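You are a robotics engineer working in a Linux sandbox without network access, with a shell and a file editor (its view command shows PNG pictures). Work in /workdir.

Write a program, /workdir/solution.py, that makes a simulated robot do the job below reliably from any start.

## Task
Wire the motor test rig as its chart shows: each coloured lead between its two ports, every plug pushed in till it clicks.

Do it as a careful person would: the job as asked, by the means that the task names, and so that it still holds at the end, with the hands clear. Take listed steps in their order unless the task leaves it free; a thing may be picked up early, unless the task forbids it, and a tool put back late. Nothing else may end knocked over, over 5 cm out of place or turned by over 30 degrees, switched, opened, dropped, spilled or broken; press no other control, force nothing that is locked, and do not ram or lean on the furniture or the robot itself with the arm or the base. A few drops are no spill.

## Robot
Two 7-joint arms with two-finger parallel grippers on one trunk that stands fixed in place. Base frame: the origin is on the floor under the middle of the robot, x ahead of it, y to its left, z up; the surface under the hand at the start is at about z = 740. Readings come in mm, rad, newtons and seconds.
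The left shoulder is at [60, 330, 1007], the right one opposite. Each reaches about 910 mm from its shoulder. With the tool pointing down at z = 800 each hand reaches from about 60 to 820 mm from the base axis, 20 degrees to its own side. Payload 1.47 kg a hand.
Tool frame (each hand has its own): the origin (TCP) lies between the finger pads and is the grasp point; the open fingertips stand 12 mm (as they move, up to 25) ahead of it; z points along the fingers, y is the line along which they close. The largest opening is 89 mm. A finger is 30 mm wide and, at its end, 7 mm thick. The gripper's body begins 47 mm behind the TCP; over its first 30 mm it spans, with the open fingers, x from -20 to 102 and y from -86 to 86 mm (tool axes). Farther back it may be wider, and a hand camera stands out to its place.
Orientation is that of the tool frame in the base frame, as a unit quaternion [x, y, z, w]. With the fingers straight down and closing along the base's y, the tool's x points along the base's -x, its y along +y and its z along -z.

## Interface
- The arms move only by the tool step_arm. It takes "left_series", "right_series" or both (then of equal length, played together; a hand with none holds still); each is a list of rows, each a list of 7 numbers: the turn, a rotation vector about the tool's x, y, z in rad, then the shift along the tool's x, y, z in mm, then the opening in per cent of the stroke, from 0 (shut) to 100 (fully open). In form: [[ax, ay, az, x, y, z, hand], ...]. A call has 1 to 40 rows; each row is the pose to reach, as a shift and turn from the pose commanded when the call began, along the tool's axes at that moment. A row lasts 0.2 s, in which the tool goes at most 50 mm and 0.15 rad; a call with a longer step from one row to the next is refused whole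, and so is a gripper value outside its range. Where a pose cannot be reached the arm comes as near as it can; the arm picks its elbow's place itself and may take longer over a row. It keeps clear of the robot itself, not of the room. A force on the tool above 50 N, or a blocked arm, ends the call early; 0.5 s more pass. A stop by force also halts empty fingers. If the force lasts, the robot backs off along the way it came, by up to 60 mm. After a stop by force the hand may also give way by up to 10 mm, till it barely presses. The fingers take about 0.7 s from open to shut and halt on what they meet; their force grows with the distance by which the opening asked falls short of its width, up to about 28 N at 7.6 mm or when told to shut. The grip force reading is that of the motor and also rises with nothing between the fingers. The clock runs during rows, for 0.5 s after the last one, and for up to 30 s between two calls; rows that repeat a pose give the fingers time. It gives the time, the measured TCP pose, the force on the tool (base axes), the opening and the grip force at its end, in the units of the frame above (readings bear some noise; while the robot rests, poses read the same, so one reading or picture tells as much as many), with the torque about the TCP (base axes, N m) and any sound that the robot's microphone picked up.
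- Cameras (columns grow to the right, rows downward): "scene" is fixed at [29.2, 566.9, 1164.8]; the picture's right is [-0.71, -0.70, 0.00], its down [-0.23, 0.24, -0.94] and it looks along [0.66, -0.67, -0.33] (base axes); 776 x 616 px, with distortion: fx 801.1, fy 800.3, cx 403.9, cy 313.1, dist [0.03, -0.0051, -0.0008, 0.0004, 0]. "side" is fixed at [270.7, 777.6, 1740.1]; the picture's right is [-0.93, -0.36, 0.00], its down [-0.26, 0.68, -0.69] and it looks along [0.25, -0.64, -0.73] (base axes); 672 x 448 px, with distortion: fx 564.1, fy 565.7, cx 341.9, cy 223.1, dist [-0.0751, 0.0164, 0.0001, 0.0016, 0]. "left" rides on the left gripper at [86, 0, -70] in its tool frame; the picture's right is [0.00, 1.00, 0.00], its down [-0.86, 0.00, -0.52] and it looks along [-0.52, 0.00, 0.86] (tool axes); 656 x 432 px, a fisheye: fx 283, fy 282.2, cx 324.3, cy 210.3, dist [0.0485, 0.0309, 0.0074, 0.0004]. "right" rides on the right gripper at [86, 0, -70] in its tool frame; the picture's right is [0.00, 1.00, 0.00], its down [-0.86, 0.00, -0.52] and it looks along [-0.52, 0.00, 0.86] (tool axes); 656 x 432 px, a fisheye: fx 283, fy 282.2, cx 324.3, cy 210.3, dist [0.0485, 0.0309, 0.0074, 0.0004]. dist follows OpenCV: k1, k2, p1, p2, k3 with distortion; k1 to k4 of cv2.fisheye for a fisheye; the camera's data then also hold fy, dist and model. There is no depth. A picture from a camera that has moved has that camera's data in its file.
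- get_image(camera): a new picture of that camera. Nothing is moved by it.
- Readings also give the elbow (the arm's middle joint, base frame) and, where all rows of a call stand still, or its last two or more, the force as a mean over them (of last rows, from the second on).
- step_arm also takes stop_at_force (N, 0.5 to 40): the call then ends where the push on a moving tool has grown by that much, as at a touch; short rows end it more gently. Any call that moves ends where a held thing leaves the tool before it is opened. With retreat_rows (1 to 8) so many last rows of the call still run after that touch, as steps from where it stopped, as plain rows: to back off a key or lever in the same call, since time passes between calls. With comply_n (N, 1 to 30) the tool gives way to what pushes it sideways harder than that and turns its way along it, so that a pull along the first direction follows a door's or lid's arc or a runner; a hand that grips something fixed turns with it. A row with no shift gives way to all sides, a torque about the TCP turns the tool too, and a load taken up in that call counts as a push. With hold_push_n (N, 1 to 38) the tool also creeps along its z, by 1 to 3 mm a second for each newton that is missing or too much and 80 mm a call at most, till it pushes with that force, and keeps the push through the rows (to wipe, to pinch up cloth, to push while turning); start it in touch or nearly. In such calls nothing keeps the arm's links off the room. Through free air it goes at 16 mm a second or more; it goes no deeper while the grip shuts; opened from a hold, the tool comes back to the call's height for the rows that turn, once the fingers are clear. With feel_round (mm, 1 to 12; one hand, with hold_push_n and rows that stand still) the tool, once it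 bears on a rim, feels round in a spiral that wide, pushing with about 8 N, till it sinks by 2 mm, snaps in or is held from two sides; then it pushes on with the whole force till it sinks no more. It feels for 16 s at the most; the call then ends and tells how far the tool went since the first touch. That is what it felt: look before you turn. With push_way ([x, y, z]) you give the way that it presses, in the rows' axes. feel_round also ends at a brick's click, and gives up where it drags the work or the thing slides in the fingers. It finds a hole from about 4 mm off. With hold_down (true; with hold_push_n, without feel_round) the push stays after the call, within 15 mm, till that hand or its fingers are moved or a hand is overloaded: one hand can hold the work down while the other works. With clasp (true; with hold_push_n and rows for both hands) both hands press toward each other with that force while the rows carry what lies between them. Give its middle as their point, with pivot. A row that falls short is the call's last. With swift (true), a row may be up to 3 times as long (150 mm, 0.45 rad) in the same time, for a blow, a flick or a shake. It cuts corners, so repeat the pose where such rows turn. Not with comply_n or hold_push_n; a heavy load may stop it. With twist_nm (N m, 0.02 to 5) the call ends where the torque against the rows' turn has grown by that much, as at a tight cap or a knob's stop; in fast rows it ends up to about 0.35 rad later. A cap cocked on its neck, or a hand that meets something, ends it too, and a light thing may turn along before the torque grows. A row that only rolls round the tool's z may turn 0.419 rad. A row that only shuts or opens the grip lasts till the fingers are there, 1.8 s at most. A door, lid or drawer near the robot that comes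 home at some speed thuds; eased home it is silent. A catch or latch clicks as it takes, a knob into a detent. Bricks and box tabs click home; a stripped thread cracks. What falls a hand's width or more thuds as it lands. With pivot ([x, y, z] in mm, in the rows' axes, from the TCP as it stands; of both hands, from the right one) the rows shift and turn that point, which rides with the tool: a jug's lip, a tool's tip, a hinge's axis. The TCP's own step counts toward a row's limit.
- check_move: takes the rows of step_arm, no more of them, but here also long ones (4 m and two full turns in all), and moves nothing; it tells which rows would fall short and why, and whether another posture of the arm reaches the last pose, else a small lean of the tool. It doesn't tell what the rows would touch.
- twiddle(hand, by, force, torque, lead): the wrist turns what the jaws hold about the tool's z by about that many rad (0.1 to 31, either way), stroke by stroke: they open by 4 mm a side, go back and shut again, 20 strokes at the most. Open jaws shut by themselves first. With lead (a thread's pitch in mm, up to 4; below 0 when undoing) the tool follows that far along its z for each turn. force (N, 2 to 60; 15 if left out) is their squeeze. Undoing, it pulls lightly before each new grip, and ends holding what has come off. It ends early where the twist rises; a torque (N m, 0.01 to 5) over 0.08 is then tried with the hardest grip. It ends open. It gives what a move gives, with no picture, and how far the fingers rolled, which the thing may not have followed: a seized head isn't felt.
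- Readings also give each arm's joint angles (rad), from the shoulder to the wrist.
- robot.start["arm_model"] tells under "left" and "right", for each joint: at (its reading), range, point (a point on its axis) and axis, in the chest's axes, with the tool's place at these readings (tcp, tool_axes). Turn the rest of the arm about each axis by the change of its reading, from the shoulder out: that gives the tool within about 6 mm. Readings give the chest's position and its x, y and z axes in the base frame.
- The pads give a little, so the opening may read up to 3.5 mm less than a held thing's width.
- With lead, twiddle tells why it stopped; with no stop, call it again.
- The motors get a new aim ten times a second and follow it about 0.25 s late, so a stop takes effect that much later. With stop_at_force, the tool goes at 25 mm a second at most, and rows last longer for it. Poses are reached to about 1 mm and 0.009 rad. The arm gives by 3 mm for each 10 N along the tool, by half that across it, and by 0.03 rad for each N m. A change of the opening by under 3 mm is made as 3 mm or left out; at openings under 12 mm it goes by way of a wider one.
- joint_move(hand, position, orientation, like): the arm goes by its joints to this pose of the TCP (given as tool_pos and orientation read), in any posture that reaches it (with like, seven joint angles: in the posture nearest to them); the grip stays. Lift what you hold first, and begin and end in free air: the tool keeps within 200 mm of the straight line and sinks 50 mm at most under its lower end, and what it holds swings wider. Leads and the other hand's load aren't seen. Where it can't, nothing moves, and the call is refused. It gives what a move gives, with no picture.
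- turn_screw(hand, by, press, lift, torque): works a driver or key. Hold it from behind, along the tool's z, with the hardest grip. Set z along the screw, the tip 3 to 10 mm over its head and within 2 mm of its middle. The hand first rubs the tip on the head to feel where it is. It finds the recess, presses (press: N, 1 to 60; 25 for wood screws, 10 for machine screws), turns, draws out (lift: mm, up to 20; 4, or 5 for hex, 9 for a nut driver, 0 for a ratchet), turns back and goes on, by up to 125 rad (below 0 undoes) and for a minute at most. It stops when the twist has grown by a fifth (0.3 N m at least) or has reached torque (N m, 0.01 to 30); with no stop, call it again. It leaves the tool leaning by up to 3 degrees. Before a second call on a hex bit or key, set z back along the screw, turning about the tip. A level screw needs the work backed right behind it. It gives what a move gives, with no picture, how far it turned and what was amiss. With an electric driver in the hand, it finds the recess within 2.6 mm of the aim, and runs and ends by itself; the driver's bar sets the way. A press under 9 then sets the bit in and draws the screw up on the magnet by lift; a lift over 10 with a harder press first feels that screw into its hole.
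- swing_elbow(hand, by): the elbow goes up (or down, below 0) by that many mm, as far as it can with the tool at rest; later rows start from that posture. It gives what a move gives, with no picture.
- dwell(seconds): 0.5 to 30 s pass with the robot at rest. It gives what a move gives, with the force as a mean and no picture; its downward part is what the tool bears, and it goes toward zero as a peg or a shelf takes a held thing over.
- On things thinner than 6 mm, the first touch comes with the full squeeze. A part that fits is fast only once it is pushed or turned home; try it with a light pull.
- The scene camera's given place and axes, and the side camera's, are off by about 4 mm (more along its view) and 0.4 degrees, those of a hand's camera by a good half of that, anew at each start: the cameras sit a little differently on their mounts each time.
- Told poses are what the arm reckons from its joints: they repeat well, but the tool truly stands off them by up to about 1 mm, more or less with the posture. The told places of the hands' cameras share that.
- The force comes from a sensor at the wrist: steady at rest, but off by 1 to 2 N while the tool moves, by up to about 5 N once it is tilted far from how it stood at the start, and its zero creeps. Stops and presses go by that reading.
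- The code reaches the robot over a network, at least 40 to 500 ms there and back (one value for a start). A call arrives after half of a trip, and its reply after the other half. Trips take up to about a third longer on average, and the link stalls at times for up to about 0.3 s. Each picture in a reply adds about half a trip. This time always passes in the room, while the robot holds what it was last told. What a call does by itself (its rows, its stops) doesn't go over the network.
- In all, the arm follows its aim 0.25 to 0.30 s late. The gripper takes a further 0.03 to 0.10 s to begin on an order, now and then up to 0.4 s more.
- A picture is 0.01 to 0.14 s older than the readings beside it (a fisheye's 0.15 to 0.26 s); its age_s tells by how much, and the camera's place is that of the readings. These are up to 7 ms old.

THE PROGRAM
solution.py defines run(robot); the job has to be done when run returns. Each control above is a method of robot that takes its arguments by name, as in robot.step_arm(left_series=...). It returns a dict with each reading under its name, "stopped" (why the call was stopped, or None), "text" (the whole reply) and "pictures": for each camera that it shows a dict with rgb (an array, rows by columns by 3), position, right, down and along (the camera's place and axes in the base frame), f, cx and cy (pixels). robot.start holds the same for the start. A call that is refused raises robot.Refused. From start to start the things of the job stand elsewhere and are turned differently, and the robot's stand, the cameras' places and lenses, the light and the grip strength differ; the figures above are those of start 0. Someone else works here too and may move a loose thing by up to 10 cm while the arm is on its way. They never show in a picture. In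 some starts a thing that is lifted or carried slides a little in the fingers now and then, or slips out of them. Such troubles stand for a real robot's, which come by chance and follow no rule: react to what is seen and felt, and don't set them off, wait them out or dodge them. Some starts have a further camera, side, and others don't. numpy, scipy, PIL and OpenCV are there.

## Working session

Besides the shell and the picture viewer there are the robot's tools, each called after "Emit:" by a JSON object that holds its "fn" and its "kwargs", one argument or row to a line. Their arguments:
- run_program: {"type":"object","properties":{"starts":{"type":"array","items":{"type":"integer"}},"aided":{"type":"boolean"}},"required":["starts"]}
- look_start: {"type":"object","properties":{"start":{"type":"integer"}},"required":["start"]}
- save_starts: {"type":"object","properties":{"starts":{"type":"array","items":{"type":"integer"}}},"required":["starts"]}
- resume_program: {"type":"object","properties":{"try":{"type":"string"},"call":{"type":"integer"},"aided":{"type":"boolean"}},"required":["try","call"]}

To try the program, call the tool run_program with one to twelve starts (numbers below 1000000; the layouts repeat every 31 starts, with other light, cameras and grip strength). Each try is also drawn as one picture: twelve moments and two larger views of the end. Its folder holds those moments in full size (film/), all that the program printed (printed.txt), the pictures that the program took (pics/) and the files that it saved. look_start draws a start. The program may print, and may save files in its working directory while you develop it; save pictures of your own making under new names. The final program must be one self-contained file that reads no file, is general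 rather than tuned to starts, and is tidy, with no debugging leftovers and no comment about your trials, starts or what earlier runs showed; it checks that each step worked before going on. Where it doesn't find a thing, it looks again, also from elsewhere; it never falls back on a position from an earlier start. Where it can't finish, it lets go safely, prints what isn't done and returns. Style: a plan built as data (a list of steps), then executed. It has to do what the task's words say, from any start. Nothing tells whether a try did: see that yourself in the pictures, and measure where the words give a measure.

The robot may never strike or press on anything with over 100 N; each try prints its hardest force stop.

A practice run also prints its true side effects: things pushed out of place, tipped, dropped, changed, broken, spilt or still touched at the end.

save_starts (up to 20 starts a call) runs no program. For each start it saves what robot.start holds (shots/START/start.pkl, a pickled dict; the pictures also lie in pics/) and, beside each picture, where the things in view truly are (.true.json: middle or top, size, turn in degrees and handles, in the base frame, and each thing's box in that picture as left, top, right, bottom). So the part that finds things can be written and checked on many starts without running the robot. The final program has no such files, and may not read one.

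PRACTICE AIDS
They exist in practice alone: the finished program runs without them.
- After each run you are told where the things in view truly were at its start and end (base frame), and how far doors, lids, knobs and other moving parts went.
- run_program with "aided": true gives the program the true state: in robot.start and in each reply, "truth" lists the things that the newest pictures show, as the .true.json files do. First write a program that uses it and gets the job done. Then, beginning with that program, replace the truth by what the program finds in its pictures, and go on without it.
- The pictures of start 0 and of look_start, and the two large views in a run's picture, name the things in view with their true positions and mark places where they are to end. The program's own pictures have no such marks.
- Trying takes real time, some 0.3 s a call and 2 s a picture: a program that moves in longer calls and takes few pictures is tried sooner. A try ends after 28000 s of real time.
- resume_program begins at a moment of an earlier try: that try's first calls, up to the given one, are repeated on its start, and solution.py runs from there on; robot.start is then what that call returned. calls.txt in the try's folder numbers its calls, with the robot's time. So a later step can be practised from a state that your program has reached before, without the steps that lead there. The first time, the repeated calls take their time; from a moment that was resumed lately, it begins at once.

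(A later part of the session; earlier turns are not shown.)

Emit:
{"fn": "run_program", "kwargs": {
  "starts": [35,46,247,62,107,182,383,44,49,326,43,53],
  "aided": true
}}

```text
start 35: the program ran to its end; ended at 633 s after 370 calls; force stops 0; side effects: none; picture: runs/035_start35/film.png
truly, at the start (base frame, mm): yellow lead middle [535.0, 44.0, 743.0]; yellow plug middle [637.0, 89.0, 746.0], turned -81.0 degrees; yellow plug middle [646.0, 33.0, 746.0], turned -81.0 degrees; red lead middle [496.0, 215.0, 743.0]; red plug middle [606.0, 219.0, 746.0], turned -103.0 degrees; red plug middle [594.0, 164.0, 746.0], turned -103.0 degrees; black lead middle [555.0, -146.0, 743.0]; black plug middle [664.0, -133.0, 746.0], turned -98.0 degrees; black plug middle [656.0, -188.0, 746.0], turned -98.0 degrees; blue lead middle [460.0, -245.0, 743.0]; blue plug middle [570.0, -222.0, 746.0], turned -93.0 degrees; blue plug middle [567.0, -278.0, 746.0], turned -93.0 degrees; white lead middle [479.0, -36.0, 743.0]; white plug middle [586.0, -13.0, 746.0], turned -92.0 degrees; white plug middle [584.0, -69.0, 746.0], turned -92.0 degrees; saddle middle [512.0, 415.0, 769.0], turned -90.0 degrees
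truly, at the end (base frame, mm): yellow lead middle [587.0, 172.0, 760.0]; yellow plug middle [693.0, 205.0, 778.0], turned -90.0 degrees; yellow plug middle [693.0, 138.0, 778.0], turned -90.0 degrees; red lead middle [588.0, 41.0, 760.0]; red plug middle [691.0, 95.0, 778.0], turned -90.0 degrees; red plug middle [691.0, -8.0, 778.0], turned -90.0 degrees; black lead middle [593.0, -31.0, 761.0]; black plug middle [691.0, 52.0, 778.0], turned -89.0 degrees; black plug middle [691.0, -111.0, 778.0], turned -90.0 degrees; blue lead middle [587.0, -181.0, 759.0]; blue plug middle [693.0, -155.0, 778.0], turned -90.0 degrees; blue plug middle [693.0, -212.0, 778.0], turned -90.0 degrees; white lead middle [601.0, -162.0, 765.0]; white plug middle [691.0, -52.0, 778.0], turned -90.0 degrees; white plug middle [691.0, -256.0, 778.0], turned -90.0 degrees; saddle middle [512.0, 415.0, 769.0], turned -90.0 degrees
All five leads are plugged in as the chart shows.

start 46: the program ran to its end; ended at 729 s after 351 calls; force stops 0; side effects: none; picture: runs/035_start46/film.png
truly, at the start (base frame, mm): yellow lead middle [488.0, 111.0, 743.0]; yellow plug middle [598.0, 131.0, 746.0], turned -94.0 degrees; yellow plug middle [594.0, 75.0, 746.0], turned -94.0 degrees; red lead middle [501.0, 219.0, 743.0]; red plug middle [610.0, 225.0, 746.0], turned -102.0 degrees; red plug middle [599.0, 170.0, 746.0], turned -102.0 degrees; black lead middle [435.0, -139.0, 743.0]; black plug middle [533.0, -91.0, 746.0], turned -79.0 degrees; black plug middle [544.0, -146.0, 746.0], turned -79.0 degrees; blue lead middle [504.0, -276.0, 743.0]; blue plug middle [599.0, -218.0, 746.0], turned -73.0 degrees; blue plug middle [616.0, -271.0, 746.0], turned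 -73.0 degrees; white lead middle [475.0, -56.0, 743.0]; white plug middle [559.0, 15.0, 746.0], turned -65.0 degrees; white plug middle [583.0, -36.0, 746.0], turned -65.0 degrees; saddle middle [512.0, 415.0, 769.0], turned -90.0 degrees
truly, at the end (base frame, mm): yellow lead middle [587.0, 176.0, 760.0]; yellow plug middle [693.0, 205.0, 778.0], turned -90.0 degrees; yellow plug middle [693.0, 138.0, 778.0], turned -90.0 degrees; red lead middle [588.0, 43.0, 760.0]; red plug middle [691.0, 95.0, 778.0], turned -90.0 degrees; red plug middle [691.0, -8.0, 778.0], turned -90.0 degrees; black lead middle [593.0, -30.0, 760.0]; black plug middle [691.0, 52.0, 778.0], turned -90.0 degrees; black plug middle [691.0, -111.0, 778.0], turned -90.0 degrees; blue lead middle [587.0, -180.0, 760.0]; blue plug middle [693.0, -155.0, 778.0], turned -90.0 degrees; blue plug middle [693.0, -212.0, 778.0], turned -90.0 degrees; white lead middle [597.0, -153.0, 766.0]; white plug middle [691.0, -52.0, 779.0], turned -90.0 degrees; white plug middle [691.0, -256.0, 778.0], turned -90.0 degrees; saddle middle [512.0, 415.0, 769.0], turned -90.0 degrees
All five leads are plugged in as the chart shows.

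start 247: the program ran to its end; ended at 819 s after 456 calls; force stops 0; side effects: none; picture: runs/035_start247/film.png
truly, at the start (base frame, mm): yellow lead middle [532.0, 11.0, 744.0]; yellow plug middle [644.0, 50.0, 746.0], turned -86.0 degrees; yellow plug middle [636.0, -9.0, 746.0], turned -81.0 degrees; red lead middle [516.0, 156.0, 743.0]; red plug middle [625.0, 169.0, 746.0], turned -98.0 degrees; red plug middle [617.0, 113.0, 746.0], turned -98.0 degrees; black lead middle [467.0, -122.0, 743.0]; black plug middle [576.0, -137.0, 746.0], turned -113.0 degrees; black plug middle [554.0, -189.0, 746.0], turned -113.0 degrees; blue lead middle [445.0, -298.0, 743.0]; blue plug middle [548.0, -255.0, 746.0], turned -82.0 degrees; blue plug middle [555.0, -310.0, 746.0], turned -82.0 degrees; white lead middle [529.0, -56.0, 744.0]; white plug middle [634.0, -37.0, 746.0], turned -96.0 degrees; white plug middle [634.0, -94.0, 746.0], turned -96.0 degrees; saddle middle [512.0, 365.0, 769.0], turned -90.0 degrees
truly, at the end (base frame, mm): yellow lead middle [591.0, 105.0, 760.0]; yellow plug middle [693.0, 155.0, 778.0], turned -90.0 degrees; yellow plug middle [693.0, 88.0, 778.0], turned -90.0 degrees; red lead middle [592.0, 3.0, 760.0]; red plug middle [691.0, 45.0, 778.0], turned -90.0 degrees; red plug middle [691.0, -58.0, 778.0], turned -91.0 degrees; black lead middle [596.0, -89.0, 758.0]; black plug middle [691.0, 2.0, 778.0], turned -90.0 degrees; black plug middle [691.0, -161.0, 778.0], turned -90.0 degrees; blue lead middle [587.0, -231.0, 760.0]; blue plug middle [693.0, -205.0, 778.0], turned -90.0 degrees; blue plug middle [693.0, -262.0, 778.0], turned -90.0 degrees; white lead middle [597.0, -207.0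, 766.0]; white plug middle [691.0, -102.0, 778.0], turned -90.0 degrees; white plug middle [691.0, -306.0, 778.0], turned -90.0 degrees; saddle middle [512.0, 365.0, 769.0], turned -90.0 degrees
wire: the yellow lead is not in yet
Trying again: the fingers did not close on the white cord
All five leads are plugged in as the chart shows.

start 62: the program ran to its end; ended at 726 s after 365 calls; force stops 0; side effects: none; picture: runs/035_start62/film.png
truly, at the start (base frame, mm): yellow lead middle [496.0, 105.0, 743.0]; yellow plug middle [606.0, 124.0, 746.0], turned -95.0 degrees; yellow plug middle [601.0, 68.0, 746.0], turned -95.0 degrees; red lead middle [489.0, 210.0, 743.0]; red plug middle [597.0, 229.0, 746.0], turned -95.0 degrees; red plug middle [592.0, 173.0, 746.0], turned -95.0 degrees; black lead middle [440.0, -67.0, 744.0]; black plug middle [547.0, -41.0, 746.0], turned -90.0 degrees; black plug middle [545.0, -97.0, 746.0], turned -91.0 degrees; blue lead middle [444.0, -202.0, 743.0]; blue plug middle [539.0, -143.0, 746.0], turned -73.0 degrees; blue plug middle [555.0, -196.0, 746.0], turned -73.0 degrees; white lead middle [537.0, -42.0, 743.0]; white plug middle [641.0, -7.0, 746.0], turned -86.0 degrees; white plug middle [645.0, -63.0, 746.0], turned -86.0 degrees; saddle middle [512.0, 415.0, 769.0], turned -90.0 degrees
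truly, at the end (base frame, mm): yellow lead middle [587.0, 172.0, 760.0]; yellow plug middle [693.0, 205.0, 778.0], turned -90.0 degrees; yellow plug middle [693.0, 138.0, 778.0], turned -90.0 degrees; red lead middle [588.0, 42.0, 761.0]; red plug middle [691.0, 95.0, 779.0], turned -89.0 degrees; red plug middle [691.0, -8.0, 778.0], turned -90.0 degrees; black lead middle [595.0, -32.0, 760.0]; black plug middle [691.0, 52.0, 778.0], turned -90.0 degrees; black plug middle [691.0, -111.0, 778.0], turned -90.0 degrees; blue lead middle [587.0, -188.0, 760.0]; blue plug middle [693.0, -155.0, 778.0], turned -90.0 degrees; blue plug middle [693.0, -212.0, 778.0], turned -90.0 degrees; white lead middle [598.0, -156.0, 765.0]; white plug middle [691.0, -52.0, 778.0], turned -90.0 degrees; white plug middle [691.0, -256.0, 778.0], turned -90.0 degrees; saddle middle [512.0, 415.0, 769.0], turned -90.0 degrees
All five leads are plugged in as the chart shows.

start 107: the program ran to its end; ended at 690 s after 377 calls; force stops 0; side effects: none; picture: runs/035_start107/film.png
truly, at the start (base frame, mm): yellow lead middle [528.0, 126.0, 744.0]; yellow plug middle [638.0, 116.0, 746.0], turned -109.0 degrees; yellow plug middle [621.0, 62.0, 746.0], turned -111.0 degrees; red lead middle [500.0, 192.0, 744.0]; red plug middle [613.0, 216.0, 746.0], turned -89.0 degrees; red plug middle [598.0, 163.0, 746.0], turned -88.0 degrees; black lead middle [515.0, -176.0, 745.0]; black plug middle [604.0, -114.0, 746.0], turned -68.0 degrees; black plug middle [625.0, -164.0, 747.0], turned -69.0 degrees; blue lead middle [520.0, -197.0, 744.0]; blue plug middle [624.0, -238.0, 746.0], turned -125.0 degrees; blue plug middle [592.0, -283.0, 746.0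], turned -126.0 degrees; white lead middle [501.0, 3.0, 743.0]; white plug middle [610.0, 16.0, 746.0], turned -98.0 degrees; white plug middle [602.0, -40.0, 746.0], turned -98.0 degrees; saddle middle [512.0, 415.0, 769.0], turned -90.0 degrees
truly, at the end (base frame, mm): yellow lead middle [587.0, 169.0, 760.0]; yellow plug middle [693.0, 205.0, 778.0], turned -90.0 degrees; yellow plug middle [693.0, 138.0, 778.0], turned -90.0 degrees; red lead middle [588.0, 41.0, 761.0]; red plug middle [691.0, 95.0, 778.0], turned -90.0 degrees; red plug middle [691.0, -8.0, 778.0], turned -90.0 degrees; black lead middle [593.0, -40.0, 760.0]; black plug middle [690.0, 51.0, 778.0], turned -88.0 degrees; black plug middle [691.0, -111.0, 778.0], turned -90.0 degrees; blue lead middle [598.0, -147.0, 762.0]; blue plug middle [693.0, -155.0, 778.0], turned -90.0 degrees; blue plug middle [693.0, -212.0, 778.0], turned -90.0 degrees; white lead middle [599.0, -148.0, 766.0]; white plug middle [691.0, -52.0, 779.0], turned -90.0 degrees; white plug middle [691.0, -256.0, 778.0], turned -91.0 degrees; saddle middle [512.0, 415.0, 769.0], turned -90.0 degrees
All five leads are plugged in as the chart shows.

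start 182: the program ran to its end; ended at 563 s after 342 calls; force stops 0; side effects: none; picture: runs/035_start182/film.png
truly, at the start (base frame, mm): yellow lead middle [530.0, -6.0, 743.0]; yellow plug middle [621.0, 59.0, 746.0], turned -69.0 degrees; yellow plug middle [641.0, 6.0, 746.0], turned -69.0 degrees; red lead middle [550.0, 136.0, 743.0]; red plug middle [650.0, 182.0, 746.0], turned -81.0 degrees; red plug middle [659.0, 126.0, 746.0], turned -81.0 degrees; black lead middle [488.0, -122.0, 746.0]; black plug middle [595.0, -146.0, 747.0], turned -113.0 degrees; black plug middle [569.0, -195.0, 746.0], turned -117.0 degrees; blue lead middle [539.0, -326.0, 743.0]; blue plug middle [641.0, -281.0, 746.0], turned -81.0 degrees; blue plug middle [650.0, -337.0, 746.0], turned -81.0 degrees; white lead middle [519.0, -106.0, 743.0]; white plug middle [609.0, -40.0, 746.0], turned -69.0 degrees; white plug middle [627.0, -93.0, 746.0], turned -69.0 degrees; saddle middle [512.0, 365.0, 769.0], turned -90.0 degrees
truly, at the end (base frame, mm): yellow lead middle [587.0, 122.0, 760.0]; yellow plug middle [693.0, 155.0, 778.0], turned -90.0 degrees; yellow plug middle [693.0, 88.0, 778.0], turned -90.0 degrees; red lead middle [588.0, -8.0, 759.0]; red plug middle [690.0, 45.0, 777.0], turned -90.0 degrees; red plug middle [691.0, -58.0, 778.0], turned -90.0 degrees; black lead middle [593.0, -79.0, 761.0]; black plug middle [691.0, 2.0, 778.0], turned -90.0 degrees; black plug middle [691.0, -161.0, 778.0], turned -90.0 degrees; blue lead middle [587.0, -231.0, 759.0]; blue plug middle [693.0, -205.0, 778.0], turned -90.0 degrees; blue plug middle [693.0, -262.0, 778.0], turned -90.0 degrees; white lead middle [598.0, -204.0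, 763.0]; white plug middle [691.0, -102.0, 778.0], turned -90.0 degrees; white plug middle [691.0, -305.0, 777.0], turned -91.0 degrees; saddle middle [512.0, 365.0, 769.0], turned -90.0 degrees
All five leads are plugged in as the chart shows.

start 383: the program ran to its end; ended at 593 s after 353 calls; force stops 0; side effects: none; picture: runs/035_start383/film.png
truly, at the start (base frame, mm): yellow lead middle [498.0, 12.0, 744.0]; yellow plug middle [610.0, 12.0, 746.0], turned -100.0 degrees; yellow plug middle [596.0, -44.0, 746.0], turned -107.0 degrees; red lead middle [549.0, 68.0, 743.0]; red plug middle [635.0, 139.0, 746.0], turned -64.0 degrees; red plug middle [655.0, 86.0, 746.0], turned -65.0 degrees; black lead middle [476.0, -214.0, 743.0]; black plug middle [585.0, -231.0, 746.0], turned -113.0 degrees; black plug middle [562.0, -282.0, 746.0], turned -113.0 degrees; blue lead middle [488.0, -377.0, 743.0]; blue plug middle [595.0, -347.0, 746.0], turned -89.0 degrees; blue plug middle [596.0, -403.0, 746.0], turned -89.0 degrees; white lead middle [533.0, -76.0, 743.0]; white plug middle [641.0, -94.0, 746.0], turned -114.0 degrees; white plug middle [619.0, -145.0, 746.0], turned -114.0 degrees; saddle middle [512.0, 315.0, 769.0], turned -90.0 degrees
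truly, at the end (base frame, mm): yellow lead middle [587.0, 71.0, 761.0]; yellow plug middle [693.0, 105.0, 778.0], turned -90.0 degrees; yellow plug middle [693.0, 38.0, 778.0], turned -90.0 degrees; red lead middle [588.0, -56.0, 761.0]; red plug middle [691.0, -5.0, 778.0], turned -90.0 degrees; red plug middle [690.0, -108.0, 778.0], turned -90.0 degrees; black lead middle [593.0, -129.0, 760.0]; black plug middle [691.0, -48.0, 778.0], turned -89.0 degrees; black plug middle [691.0, -211.0, 778.0], turned -90.0 degrees; blue lead middle [587.0, -280.0, 760.0]; blue plug middle [693.0, -255.0, 778.0], turned -90.0 degrees; blue plug middle [693.0, -312.0, 778.0], turned -90.0 degrees; white lead middle [598.0, -252.0, 765.0]; white plug middle [691.0, -152.0, 778.0], turned -90.0 degrees; white plug middle [691.0, -356.0, 778.0], turned -90.0 degrees; tailstock middle [499.0, 400.0, 772.0], turned -90.0 degrees
All five leads are plugged in as the chart shows.

start 44: the program ran to its end; ended at 626 s after 359 calls; force stops 0; side effects: none; picture: runs/035_start44/film.png
truly, at the start (base frame, mm): yellow lead middle [550.0, 110.0, 744.0]; yellow plug middle [669.0, 92.0, 746.0], turned -104.0 degrees; yellow plug middle [629.0, 47.0, 746.0], turned -108.0 degrees; red lead middle [551.0, 177.0, 743.0]; red plug middle [633.0, 252.0, 746.0], turned -60.0 degrees; red plug middle [657.0, 201.0, 746.0], turned -63.0 degrees; black lead middle [489.0, -134.0, 743.0]; black plug middle [598.0, -125.0, 746.0], turned -100.0 degrees; black plug middle [588.0, -180.0, 746.0], turned -100.0 degrees; blue lead middle [461.0, -292.0, 743.0]; blue plug middle [556.0, -234.0, 746.0], turned -73.0 degrees; blue plug middle [572.0, -288.0,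 746.0], turned -73.0 degrees; white lead middle [519.0, -48.0, 743.0]; white plug middle [628.0, -34.0, 746.0], turned -97.0 degrees; white plug middle [621.0, -89.0, 746.0], turned -97.0 degrees
truly, at the end (base frame, mm): yellow lead middle [587.0, 173.0, 760.0]; yellow plug middle [693.0, 205.0, 778.0], turned -90.0 degrees; yellow plug middle [693.0, 138.0, 778.0], turned -90.0 degrees; red lead middle [588.0, 42.0, 760.0]; red plug middle [691.0, 95.0, 778.0], turned -90.0 degrees; red plug middle [691.0, -8.0, 778.0], turned -90.0 degrees; black lead middle [593.0, -30.0, 761.0]; black plug middle [691.0, 52.0, 778.0], turned -90.0 degrees; black plug middle [691.0, -111.0, 778.0], turned -90.0 degrees; blue lead middle [587.0, -180.0, 759.0]; blue plug middle [693.0, -155.0, 778.0], turned -90.0 degrees; blue plug middle [693.0, -212.0, 778.0], turned -90.0 degrees; white lead middle [601.0, -160.0, 765.0]; white plug middle [691.0, -52.0, 778.0], turned -90.0 degrees; white plug middle [691.0, -256.0, 778.0], turned -90.0 degrees; saddle middle [512.0, 415.0, 769.0], turned -90.0 degrees
Trying again: the black plug left the fingers
All five leads are plugged in as the chart shows.

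start 49: the program ran to its end; ended at 619 s after 353 calls; force stops 0; side effects: none; picture: runs/035_start49/film.png
truly, at the start (base frame, mm): yellow lead middle [518.0, 63.0, 743.0]; yellow plug middle [616.0, 117.0, 746.0], turned -76.0 degrees; yellow plug middle [630.0, 62.0, 746.0], turned -76.0 degrees; red lead middle [537.0, 208.0, 743.0]; red plug middle [645.0, 228.0, 746.0], turned -95.0 degrees; red plug middle [641.0, 172.0, 746.0], turned -95.0 degrees; black lead middle [431.0, -92.0, 743.0]; black plug middle [527.0, -40.0, 746.0], turned -76.0 degrees; black plug middle [540.0, -95.0, 746.0], turned -76.0 degrees; blue lead middle [542.0, -346.0, 743.0]; blue plug middle [615.0, -262.0, 746.0], turned -56.0 degrees; blue plug middle [647.0, -308.0, 746.0], turned -56.0 degrees; white lead middle [548.0, -21.0, 745.0]; white plug middle [656.0, -12.0, 746.0], turned -100.0 degrees; white plug middle [646.0, -67.0, 746.0], turned -100.0 degrees
truly, at the end (base frame, mm): yellow lead middle [611.0, 121.0, 765.0]; yellow plug middle [693.0, 205.0, 778.0], turned -90.0 degrees; yellow plug middle [693.0, 138.0, 778.0], turned -90.0 degrees; red lead middle [595.0, 71.0, 763.0]; red plug middle [691.0, 95.0, 778.0], turned -90.0 degrees; red plug middle [691.0, -8.0, 778.0], turned -91.0 degrees; black lead middle [596.0, -23.0, 760.0]; black plug middle [691.0, 52.0, 778.0], turned -90.0 degrees; black plug middle [691.0, -111.0, 778.0], turned -90.0 degrees; blue lead middle [587.0, -180.0, 759.0]; blue plug middle [693.0, -155.0, 778.0], turned -90.0 degrees; blue plug middle [693.0, -212.0, 778.0], turned -90.0 degrees; white lead middle [627.0, -155.0, 775.0]; white plug middle [690.0, -52.0, 778.0], turned -89.0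 degrees; white plug middle [691.0, -256.0, 778.0], turned -90.0 degrees; saddle middle [512.0, 415.0, 769.0], turned -90.0 degrees
All five leads are plugged in as the chart shows.

start 326: the program ran to its end; ended at 727 s after 384 calls; force stops 0; side effects: none; picture: runs/035_start326/film.png
truly, at the start (base frame, mm): yellow lead middle [516.0, -20.0, 743.0]; yellow plug middle [619.0, 25.0, 746.0], turned -81.0 degrees; yellow plug middle [627.0, -30.0, 746.0], turned -81.0 degrees; red lead middle [497.0, 126.0, 743.0]; red plug middle [605.0, 143.0, 746.0], turned -96.0 degrees; red plug middle [600.0, 88.0, 746.0], turned -96.0 degrees; black lead middle [529.0, -233.0, 743.0]; black plug middle [638.0, -225.0, 746.0], turned -101.0 degrees; black plug middle [628.0, -280.0, 746.0], turned -101.0 degrees; blue lead middle [508.0, -372.0, 743.0]; blue plug middle [618.0, -353.0, 746.0], turned -95.0 degrees; blue plug middle [613.0, -409.0, 746.0], turned -95.0 degrees; white lead middle [482.0, -94.0, 743.0]; white plug middle [590.0, -74.0, 746.0], turned -94.0 degrees; white plug middle [585.0, -130.0, 746.0], turned -94.0 degrees; saddle middle [512.0, 315.0, 769.0], turned -90.0 degrees
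truly, at the end (base frame, mm): yellow lead middle [587.0, 71.0, 760.0]; yellow plug middle [693.0, 105.0, 778.0], turned -90.0 degrees; yellow plug middle [693.0, 38.0, 778.0], turned -90.0 degrees; red lead middle [588.0, -55.0, 760.0]; red plug middle [691.0, -5.0, 778.0], turned -90.0 degrees; red plug middle [691.0, -108.0, 778.0], turned -90.0 degrees; black lead middle [593.0, -129.0, 760.0]; black plug middle [691.0, -48.0, 778.0], turned -90.0 degrees; black plug middle [691.0, -211.0, 778.0], turned -90.0 degrees; blue lead middle [587.0, -281.0, 760.0]; blue plug middle [693.0, -255.0, 778.0], turned -90.0 degrees; blue plug middle [693.0, -312.0, 778.0], turned -90.0 degrees; white lead middle [598.0, -252.0, 765.0]; white plug middle [691.0, -152.0, 778.0], turned -90.0 degrees; white plug middle [691.0, -355.0, 778.0], turned -91.0 degrees; tailstock middle [499.0, 400.0, 772.0], turned -90.0 degrees
Trying again: the yellow plug left the fingers
All five leads are plugged in as the chart shows.

start 43: the program ran to its end; ended at 757 s after 405 calls; force stops 0; side effects: none; picture: runs/035_start43/film.png
truly, at the start (base frame, mm): yellow lead middle [497.0, 72.0, 743.0]; yellow plug middle [606.0, 98.0, 746.0], turned -91.0 degrees; yellow plug middle [605.0, 42.0, 746.0], turned -91.0 degrees; red lead middle [564.0, 307.0, 743.0]; red plug middle [668.0, 271.0, 746.0], turned -124.0 degrees; red plug middle [637.0, 224.0, 746.0], turned -124.0 degrees; black lead middle [525.0, -91.0, 744.0]; black plug middle [616.0, -144.0, 746.0], turned -135.0 degrees; black plug middle [581.0, -190.0, 746.0], turned -138.0 degrees; blue lead middle [564.0, -319.0, 743.0]; blue plug middle [663.0, -269.0, 746.0], turned -78.0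 degrees; blue plug middle [675.0, -323.0, 746.0], turned -78.0 degrees; white lead middle [531.0, -53.0, 744.0]; white plug middle [639.0, -35.0, 746.0], turned -94.0 degrees; white plug middle [633.0, -90.0, 746.0], turned -100.0 degrees; saddle middle [512.0, 415.0, 769.0], turned -90.0 degrees
truly, at the end (base frame, mm): yellow lead middle [587.0, 167.0, 760.0]; yellow plug middle [693.0, 205.0, 778.0], turned -90.0 degrees; yellow plug middle [693.0, 138.0, 778.0], turned -90.0 degrees; red lead middle [588.0, 43.0, 760.0]; red plug middle [691.0, 95.0, 778.0], turned -90.0 degrees; red plug middle [691.0, -8.0, 778.0], turned -90.0 degrees; black lead middle [593.0, -35.0, 760.0]; black plug middle [691.0, 52.0, 778.0], turned -89.0 degrees; black plug middle [690.0, -111.0, 778.0], turned -90.0 degrees; blue lead middle [587.0, -181.0, 760.0]; blue plug middle [693.0, -155.0, 778.0], turned -90.0 degrees; blue plug middle [693.0, -212.0, 778.0], turned -90.0 degrees; white lead middle [600.0, -160.0, 764.0]; white plug middle [690.0, -52.0, 778.0], turned -91.0 degrees; white plug middle [691.0, -256.0, 778.0], turned -90.0 degrees; saddle middle [512.0, 415.0, 769.0], turned -90.0 degrees
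wire: the white lead is not in yet
Trying again: the fingers did not close on the white cord
All five leads are plugged in as the chart shows.

start 53: the program ran to its end; ended at 772 s after 359 calls; force stops 0; side effects: none; picture: runs/035_start53/film.png
truly, at the start (base frame, mm): yellow lead middle [550.0, 31.0, 743.0]; yellow plug middle [653.0, 75.0, 746.0], turned -82.0 degrees; yellow plug middle [661.0, 19.0, 746.0], turned -82.0 degrees; red lead middle [515.0, 173.0, 743.0]; red plug middle [618.0, 136.0, 746.0], turned -125.0 degrees; red plug middle [586.0, 90.0, 746.0], turned -125.0 degrees; black lead middle [455.0, -147.0, 745.0]; black plug middle [561.0, -136.0, 746.0], turned -101.0 degrees; black plug middle [558.0, -191.0, 746.0], turned -99.0 degrees; blue lead middle [435.0, -351.0, 743.0]; blue plug middle [521.0, -281.0, 746.0], turned -66.0 degrees; blue plug middle [544.0, -332.0, 746.0], turned -66.0 degrees; white lead middle [503.0, -76.0, 744.0]; white plug middle [599.0, -19.0, 746.0], turned -72.0 degrees; white plug middle [610.0, -71.0, 746.0], turned -75.0 degrees; saddle middle [512.0, 365.0, 769.0], turned -90.0 degrees
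truly, at the end (base frame, mm): yellow lead middle [587.0, 123.0, 760.0]; yellow plug middle [693.0, 155.0, 778.0], turned -90.0 degrees; yellow plug middle [693.0, 88.0, 778.0], turned -90.0 degrees; red lead middle [588.0, -6.0, 762.0]; red plug middle [691.0, 45.0, 778.0], turned -90.0 degrees; red plug middle [691.0, -58.0, 778.0], turned -90.0 degrees; black lead middle [601.0, -106.0, 767.0]; black plug middle [691.0, 2.0, 778.0], turned -89.0 degrees; black plug middle [691.0, -161.0, 778.0], turned -90.0 degrees; blue lead middle [587.0, -230.0, 759.0]; blue plug middle [693.0, -205.0, 778.0], turned -90.0 degrees; blue plug middle [693.0, -262.0, 778.0], turned -90.0 degrees; white lead middle [618.0, -200.0, 771.0]; white plug middle [691.0, -102.0, 778.0], turned 90.0 degrees; white plug middle [691.0, -305.0, 778.0], turned 89.0 degrees; saddle middle [512.0, 365.0, 769.0], turned -90.0 degrees
All five leads are plugged in as the chart shows.
```

```bash
cd /workdir; for s in 35 46 247 62 107 182 383 44 49 326 43 53; do f=runs/035_start$s/log.txt; echo "== $s tugs $(grep -c '^  tug' $f) pinned $(grep -c '^  pinned' $f) clings $(grep -c '^Clings' $f) bug $(grep -c '^BUG' $f) feel $(grep -c '^  enter [47]' $f) cramped $(grep -c '^  fingers.*True' $f)  order $(grep -m1 "^  ('" $f)"; grep -E "^(Clings|BUG|Trying|wire)" $f; done; grep -h "^  enter" runs/035_*/log.txt | awk '{print $2}' | sort | uniq -c
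```

```text
== 35 tugs 4 pinned 1 clings 0 bug 0 feel 0 cramped 0  order   ('yellow', 'black', 'blue', 'white', 'red')
== 46 tugs 3 pinned 1 clings 0 bug 0 feel 0 cramped 0  order   ('black', 'blue', 'white', 'red', 'yellow')
== 247 tugs 8 pinned 1 clings 0 bug 0 feel 0 cramped 0  order   ('yellow', 'black', 'blue', 'white', 'red')
wire: the yellow lead is not in yet
Trying again: the fingers did not close on the white cord
== 62 tugs 4 pinned 2 clings 0 bug 0 feel 0 cramped 0  order   ('yellow', 'black', 'blue', 'white', 'red')
== 107 tugs 5 pinned 1 clings 0 bug 0 feel 0 cramped 0  order   ('yellow', 'black', 'blue', 'white', 'red')
== 182 tugs 2 pinned 1 clings 0 bug 0 feel 0 cramped 0  order   ('yellow', 'black', 'blue', 'white', 'red')
== 383 tugs 3 pinned 2 clings 0 bug 0 feel 0 cramped 0  order   ('yellow', 'black', 'blue', 'white', 'red')
== 44 tugs 2 pinned 0 clings 0 bug 0 feel 0 cramped 0  order   ('yellow', 'black', 'blue', 'white', 'red')
Trying again: the black plug left the fingers
== 49 tugs 3 pinned 2 clings 0 bug 0 feel 0 cramped 0  order   ('yellow', 'black', 'blue', 'white', 'red')
== 326 tugs 4 pinned 2 clings 0 bug 0 feel 0 cramped 0  order   ('yellow', 'black', 'blue', 'white', 'red')
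Trying again: the yellow plug left the fingers
== 43 tugs 5 pinned 0 clings 0 bug 0 feel 0 cramped 0  order   ('yellow', 'black', 'blue', 'white', 'red')
wire: the white lead is not in yet
Trying again: the fingers did not close on the white cord
== 53 tugs 3 pinned 1 clings 0 bug 0 feel 0 cramped 0  order   ('yellow', 'black', 'blue', 'white', 'red')
    120 None
```

```bash
cd /workdir; grep -n -B12 -A12 "left the fingers" runs/035_start44/log.txt | cut -c1-210;  grep -n -B8 -A8 "left the fingers" runs/035_start326/log.txt | cut -c1-210
```

```text
110-== wire ['black', 3]
111-    t133 l [499.9 328.8 949.9] y-0 w88.8 F[ 0.4 -0.9  0.1] q[-0.  0.] gap999  
112-    t135 r [ 518.4 -121.4  849.8] y0 w88.8 F[0.5 0.2 0.2] q[-0.   0.7] gap84  
113-  see ['black plug at (589, -180) y-9 m0.73 r30', 'black plug at (599, -125) y-11 m0.68 r30'] unseen 0
114-  next black plug at (599, -125) y-11 m0.68 r30 r5 port 3 
115-    t138 r [ 587.5 -122.5  849.9] y-11 w88.8 F[ 0.5 -0.1  0.1] q[-0.   0.7] gap102  
116-    t140 r [ 586.5 -122.3  829.9] y-10 w12.7 F[0.4 0.  0.2] q[-0.   0.7] gap106  
117-    t141 r [ 586.9 -122.8  782.4] y-11 w12.7 F[0.5 0.1 0.2] q[-0.   0.7] gap116  
118-    t142 r [ 586.9 -122.   782.6] y-11 w23.7 F[0.7 0.1 0.2] q[-0.   0.7] gap116  
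119-    t145 r [ 587.  -122.2  767.6] y-11 w23.7 F[ 0.6 -0.1  0.6] q[-0.   0.7] gap119  the force on the tool changed by as much as was asked; the commanded pose now lies on the 
120-    t147 r [ 586.9 -122.1  767.6] y-11 w12.5 F[0.6 0.1 0.4] q[-0.   0.7] gap119  
121-    t150 r [ 579.7 -121.6  815.8] y-11 w0.0 F[0.6 0.  0.2] q[-0.   0.7] gap108  the held thing left the tool; the commanded pose is now the measured one 
122:Trying again: the black plug left the fingers
123-    t151 r [ 579.7 -121.6  815.8] y-11 w20.0 F[ 0.6 -0.2  0.1] q[-0.   0.7] gap108  
124-    t153 r [ 576.5 -121.1  850.5] y-11 w20.0 F[ 0.7  0.  -0.2] q[-0.   0.7] gap101  
125-    t154 r [ 576.2 -121.7  858.4] y-11 w88.3 F[0.6 0.2 0.1] q[-0.   0.7] gap99  
126-    t156 r [ 508.  -174.9  849.9] y-0 w88.3 F[0.7 0.3 0.1] q[-0.   0.5] gap64  
127-  see ['black plug at (589, -180) y-10 m0.74 r30', 'black plug at (598, -123) y-11 m0.67 r29'] unseen 0
128-  next black plug at (598, -123) y-11 m0.67 r29 r7 port 3 
129-    t159 r [ 516.9 -119.5  849.7] y-0 w88.3 F[0.8 0.1 0.2] q[0.  0.7] gap84  
130-  see ['black plug at (589, -180) y-10 m0.78 r30', 'black plug at (598, -122) y-11 m0.67 r30'] unseen 0
131-  next black plug at (598, -122) y-11 m0.67 r30 r8 port 3 
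132-    t161 r [ 586.8 -120.3  850.2] y-11 w88.3 F[ 0.3 -0.2  0.2] q[-0.   0.7] gap102  
133-    t162 r [ 585.7 -120.5  829.8] y-11 w12.5 F[0.4 0.1 0. ] q[-0.   0.7] gap105  
134-    t164 r [ 585.8 -120.6  782.6] y-11 w12.5 F[0.7 0.1 0. ] q[-0.   0.7] gap115  
50-  next yellow plug at (618, 26) y10 m0.69 r30 l5 port 0 
51-    t49 l [605.6  23.6 850.6] y10 w88.8 F[ 0.  -0.1  0.1] q[0.  0.8] gap999  
52-    t50 l [605.8  23.4 830.4] y10 w12.7 F[-0.2  0.3  0.2] q[0.  0.8] gap999  
53-    t52 l [605.5  23.3 782.8] y10 w12.7 F[0.2 0.  0.2] q[-0.   0.8] gap999  
54-    t53 l [605.2  23.5 782.5] y10 w23.7 F[0.1 0.  0.1] q[-0.   0.8] gap999  
55-    t56 l [605.7  23.4 767.4] y10 w23.7 F[0.1 0.  0.6] q[-0.   0.9] gap999  the force on the tool changed by as much as was asked; the commanded pose now lies on the 
56-    t57 l [605.6  23.4 767.4] y10 w12.3 F[-0.3  0.1  0.3] q[-0.   0.9] gap999  
57-    t62 l [598.9  24.5 837.9] y10 w0.0 F[-0.1  0.4 -0.3] q[0.  0.8] gap999  the held thing left the tool; the commanded pose is now the measured one 
58:Trying again: the yellow plug left the fingers
59-    t63 l [598.9  24.5 837.9] y10 w20.0 F[-0.1  0.1  0. ] q[0.  0.8] gap999  
60-    t64 l [595.7  24.4 849.6] y10 w20.0 F[-0.1  0.1  0.1] q[0.  0.8] gap999  
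61-    t66 l [595.6  24.8 858.2] y10 w88.8 F[-0.1  0.  -0.2] q[0.  0.8] gap999  
62-    t67 l [546.8 -33.3 850.3] y-0 w88.8 F[-0.5  0.2 -0.2] q[0.  0.9] gap999  
63-  see ['yellow plug at (627, -30) y10 m0.69 r30', 'yellow plug at (618, 27) y8 m0.66 r30'] unseen 0
64-  next yellow plug at (618, 27) y8 m0.66 r30 l7 port 0 
65-    t69 l [537.6  23.3 850.8] y-0 w88.8 F[-0.1  0.3  0. ] q[0.  0.8] gap999  
66-  see ['yellow plug at (628, -31) y11 m0.70 r30', 'yellow plug at (618, 26) y8 m0.69 r30'] unseen 0
```

```bash
cd /workdir; cat src/10_view.py; sed -n 40,120p src/20_rig.py; cat dev/ed.py
```

```text
# ---------------------------------------------------------------- pictures
class Lens:
    """A hand's fisheye camera; it turns points in the camera's axes into pixels and back."""

    def __init__(self, picture):
        self.focal = np.array([picture["f"], picture["fy"]])
        self.centre = np.array([picture["cx"], picture["cy"]])
        self.dist = np.asarray(picture["dist"], float)
        rows, columns = picture["rgb"].shape[:2]
        plane = (np.stack(np.meshgrid(np.arange(columns), np.arange(rows)), -1) - self.centre) / self.focal
        radius = np.maximum(np.linalg.norm(plane, axis=-1), 1e-9)
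        angles = np.linspace(0.0, 1.5, 600)
        angle = np.interp(radius, self._bend(angles), angles)
        self.rays = np.dstack([plane * (np.sin(angle) / radius)[..., None], np.cos(angle)])
        self.field = angle < 1.06

    def _bend(self, angle):
        return angle * np.polyval(np.r_[self.dist[::-1], 1.0], angle * angle)

    def pixels(self, points):
        radius = np.maximum(np.hypot(points[..., 0], points[..., 1]), 1e-9)
        bent = self._bend(np.minimum(np.arctan2(radius, points[..., 2]), 1.5))
        return points[..., :2] * (bent / radius)[..., None] * self.focal + self.centre


def lookup(image, pixels):
    """Interpolated values of a picture at any array of pixels; 0 outside it."""
    flat = pixels.reshape(-1, 2).astype(np.float32)
    padded = np.pad(flat, ((0, -len(flat) % 1024), (0, 0))).reshape(-1, 1024, 2)
    values = cv2.remap(image, padded, None, cv2.INTER_LINEAR)
    return values.reshape((-1,) + image.shape[2:])[:len(flat)].reshape(pixels.shape[:-1] + image.shape[2:])


def picture_axes(picture):
    return np.array([picture["right"], picture["down"], picture["along"]], float)


class HandCamera:
    """The camera on a hand, with its place on the mount."""

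    def __init__(self, picture, tool_rot):
        self.lens = Lens(picture)
        self.axes = tool_rot.inv().apply(picture_axes(picture))
        self.told = tool_rot.inv().apply(picture["position"] - picture["tool_pos"])
        self.place = self.told.copy()

    def pixels(self, tool_points, place=None):
        return self.lens.pixels((tool_points - (self.place if place is None else place)) @ self.axes.T)

    def calibrate(self, pictures):
        """Find the camera's place on the hand from the outline of the open fingers."""
        grey = np.mean([picture["rgb"][..., 1] for picture in pictures], axis=0).astype(np.float32)
        grey = np.log(cv2.GaussianBlur(grey, (0, 0), 1.0) + 5.0)
        points, normals = [], []
        for (first, last, normal), side in itertools.product(FINGER_EDGES, (1, -1)):
            points.append(np.linspace(first, last, 12) * (1, side, 1))
            normals.append(np.tile(np.multiply(normal, (0.7, 0.7 * side, 0.7)), (12, 1)))
        points, normals = np.vstack(points), np.vstack(normals)

        def contrast(place):
            outside = lookup(grey, self.pixels(points + normals, place))
            return np.clip(outside - lookup(grey, self.pixels(points - normals, place)), -0.3, 0.6).mean(-1)

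        places = self.told + grid(span(-8, 8, 1), span(-7, 7, 1), span(-8, 8, 1))
        self.place = climb(contrast, places[contrast(places[:, None]).argmax()], (0.5, 0.5, 0.5))

    def unhidden(self, opening):
        """The pixels that the hand itself does not cover."""
        half, tip = opening / 2, tip_ahead(opening)
        parts = [grid((-17, 17), (half - 1, half + 10), (tip + 1.5, tip - 45)),
                 grid((-14, 14), (half - 1, half + 22), (tip - 29, tip - 60)),
                 np.vstack([grid((-14, 16), (half - 1, half + 24), (tip - 38, tip - 55)),
                            grid((-14, 16), (4, 38 + 0.55 * half), (-44, -48))])]
        hidden = np.zeros(self.lens.field.shape, np.uint8)
        for part, side in itertools.product(parts, (1, -1)):
            outline = np.round(self.pixels(part * (1, side, 1))).astype(np.int32)
            cv2.fillConvexPoly(hidden, cv2.convexHull(outline), 1)
        hidden[int(self.pixels(np.array([30.0, 0.0, -43.0]))[1]):] = 1
        return self.lens.field & (cv2.dilate(hidden, np.ones((3, 3), np.uint8)) == 0)


class View:
    """One picture of a hand's camera, sorted into the table and the five colours of the leads."""

    def __init__(self, camera, picture):
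        self.lens = camera.lens
        self.axes = picture_axes(picture)
        self.origin = picture["tool_pos"] + self.axes.T @ camera.axes @ camera.place
        self.seen = camera.unhidden(picture["opening"]).astype(np.float32)
        self.rgb = picture["rgb"].astype(np.float32)
        self.grey = np.log(cv2.GaussianBlur(self.rgb.mean(-1), (0, 0), 0.5) + 6.0)
        self._sort_colours()

    def _sort_colours(self):
        """Colours are judged against the green of the table round them, which takes out light and colour cast."""
        smooth = cv2.GaussianBlur(self.rgb, (0, 0), 0.7) + 4.0
        logs = np.log(cv2.GaussianBlur(smooth, (0, 0), 0.8))
        tint = logs[..., ::2] - logs[..., 1:2]
        rays = self.lens.rays[::4, ::4] @ self.axes
        ground = self.origin + rays * ((TABLE - self.origin[2]) / np.minimum(rays[..., 2], -1e-3))[..., None]
        bench = (self.seen[::4, ::4] > 0) & (ground[..., 0] > 250) & (ground[..., 0] < 690) & (abs(ground[..., 1]) < 450)
        tint = tint - np.median(tint[::4, ::4][bench], axis=0)
        table = cv2.erode((abs(tint).max(-1) < 0.15) * self.seen, np.ones((3, 3), np.uint8))

        def around(image):
            small = cv2.resize(image, None, fx=0.125, fy=0.125, interpolation=cv2.INTER_AREA)
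            small = cv2.GaussianBlur(small, (0, 0), 3.0) + 0.02 * cv2.GaussianBlur(small, (0, 0), 15.0)
            return cv2.resize(small, image.shape[1::-1]) + 1e-9

        self.ratio = smooth * around(table)[..., None] / around(smooth * table[..., None])
        red, green, blue = np.moveaxis(self.ratio, -1, 0)
        redness, blueness = np.log(red / green), np.log(blue / green)
        yellowish = ramp(-blueness, 0.1, 0.3)
        reddish = ramp(redness, 0.55, 0.8) * ramp(blueness + 0.4 * redness, -0.1, 0.2)
        bluish = ramp(blueness - redness, 0.1, 0.3)
        greyish = (1 - yellowish) * (1 - reddish) * (1 - bluish)
        tinge = np.log(cv2.GaussianBlur(0.75 * red + 0.25 * blue, (0, 0), 0.7) / cv2.GaussianBlur(green, (0, 0), 0.7))
        maps = {"yellow": ramp((red + green) / 2 - blue, 0.2, 1.1) * yellowish * (1 - reddish),
                "red": ramp(red - green, 0.3, 1.3) * reddish,
                "blue": ramp(blue - red, 0.2, 0.9) * bluish,
                "white": ramp(green + np.minimum(tinge, 0.3), 1.25, 1.95) * ramp(tinge, 0.08, 0.2) * greyish,
                "black": (ramp(1 - green + np.minimum(tinge, 0.3), 0.22, 0.6) * ramp(tinge, 0.03, 0.13)
                          * ramp(red, 1.35, 1.05) * greyish)}
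        maps["thing"] = np.maximum.reduce([ramp(tinge, 0.12, 0.26), ramp(blueness - redness, 0.2, 0.45), *maps.values()])
        self.maps = {name: (image * self.seen).astype(np.float32) for name, image in maps.items()}

    def pixels(self, points):
        return self.lens.pixels((points - self.origin) @ self.axes.T)


def colours_at(views, points, names):
    """How much of each colour the views show at these points, and how many of the views see them."""
    totals, count = {name: 0.0 for name in names}, 0.0
    for view in views:
        pixels = view.pixels(points)
        count = count + lookup(view.seen, pixels)
        for name in names:
            totals[name] = totals[name] + lookup(view.maps[name], pixels)
    return {name: total / np.maximum(count, 0.5) for name, total in totals.items()}, count


    places = grid(span(600, 800, 5), span(0, 380, 5), [0])
    score, place, yaw = max(((s.max(), places[s.argmax()], yaw) for yaw in span(-9, 9, 3) for s in [match(places, yaw)]),
                            key=lambda found: found[0])
    x, y, yaw = climb(lambda p: match(np.array([[p[0], p[1], 0.0]]), p[2])[0], (place[0], place[1], yaw), (3, 3, 1))
    return Rig(np.array([x, y, TABLE + PORT_HEIGHT]), yaw) if score > 0.3 else None


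def hole_contrast(views, rig, shifts):
    """How much darker the ports' holes are than their rims, for each shift of the rig and each port."""
    turn = np.radians(span(0, 330, 30))
    total, count = 0.0, 0.0
    for view in views:
        grey = []
        for radii in (PORT_RADIUS[:, None] + 0.8, PORT_RADIUS[:, None] * 0.45):
            ring = rig.point(0.0, PORT_ALONG[:, None] + radii * np.cos(turn), radii * np.sin(turn))
            grey.append(lookup(view.grey, view.pixels(ring + shifts[:, None, None])))
        middle = rig.point(along=PORT_ALONG)
        weight = (lookup(view.seen, view.pixels(middle + shifts[:, None])) > 0.99) * (
            200.0 / np.linalg.norm(middle - view.origin, axis=-1)) ** 4
        step = np.clip(grey[0] - grey[1].mean(-1, keepdims=True), -0.5, 0.8)
        total, count = total + weight * (step.mean(-1) - 0.5 * step.std(-1)), count + weight
    return total / np.maximum(count, 0.3)


def find_ports(views, rough):
    """The rig's exact place from the holes of its ports, or None."""
    middle = PORT_ALONG[-1] / 2

    def turned(yaw):
        return Rig(rough.point(along=middle) + middle * heading(yaw)[1], yaw)

    shifts = grid(span(-10, 10, 1), span(-8, 8, 1), [0])
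    _, shift, yaw = max(((s.max(), shifts[s.argmax()], yaw) for yaw in rough.yaw + span(-2, 2, 0.4)
                         for s in [hole_contrast(views, turned(yaw), shifts).sum(1)]), key=lambda found: found[0])
    x, y, yaw = climb(lambda p: hole_contrast(views, turned(p[2]), np.array([[p[0], p[1], 0.0]])).sum(),
                      (*shift[:2], yaw), (0.7, 0.7, 0.2))
    rig = Rig(turned(yaw).origin + (x, y, 0.0), yaw)
    holes = hole_contrast(views, rig, np.zeros((1, 3)))[0]
    print("  holes", holes.round(2), rig.origin, round(yaw, 2))  # DEV
    return rig if (holes > 0.05).sum() >= 5 else None


def chart_inks(view, rig):
    """What the line from each port of the chart takes from the paper's colour, and whether the view sees it."""
    us, vs, lean = span(-20, 500, 1), span(-50, 50, 2), np.radians(CHART_LEAN)
    v, u = np.meshgrid(vs, us, indexing="ij")
    pixels = view.pixels(rig.point(CHART_DEPTH + v * np.sin(lean), u, CHART_HEIGHT + v * np.cos(lean)))
    board = ndimage.uniform_filter(lookup(view.rgb, pixels), (9, 3, 1))
    seen = ndimage.minimum_filter(lookup(view.seen, pixels), (9, 27)) > 0.99
    paper = np.minimum(np.roll(board, 12, axis=1), np.roll(board, -12, axis=1))
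    seen &= paper.min(-1) > 0.6 * np.percentile(board.min(-1), 80)
    ink = (1.0 - board / np.maximum(paper, 1.0)) * seen[..., None]
    fits = grid(span(15, 100, 1), span(0.74, 0.83, 0.004))
    columns = np.round(fits[:, :1] + fits[:, 1:] * PORT_ALONG - us[0]).astype(int)
    score = np.clip(ink.max(-1), 0.0, 1.0)[:, columns].sum(-1)
    row, fit = np.unravel_index(score.argmax(), score.shape)
    print("  chart", vs[row], fits[fit], score.max().round(2))  # DEV
    return ink[row, columns[fit]], seen[row, columns[fit]] & (score.max() > 2.0)


def read_chart(views, rig):
    """The two ports of each colour, or None if the views leave a doubt."""
    readings = [chart_inks(view, rig) for view in views]
    colours = []
    for port in range(len(PORT_ALONG)):
        inks = [ink[port] for ink, seen in readings if seen[port]]
        if not inks:
            return None
        ink = np.mean(inks, axis=0)
        print("  ink", ink.round(2))  # DEV
        colours.append("white" if ink.max() < 0.27 else max(INKS, key=lambda name: ink @ unit(np.array(INKS[name]))))
    chart = {colour: tuple(port for port, name in enumerate(colours) if name == colour) for colour in COLOURS}
    return chart if all(len(ports) == 2 for ports in chart.values()) else None


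def edit(p,pairs):
    p='/workdir/'+p; s=open(p).read()
    for a,b in pairs:
        if isinstance(a,tuple):
            assert s.count(a[0])==1,(p,s.count(a[0]),a[0])
            i=s.index(a[0]); s=s[:i]+b+s[s.index(a[1],i):]
        else:
            assert s.count(a)==1,(p,s.count(a),a)
            s=s.replace(a,b)
    open(p,'w').write(s)
```

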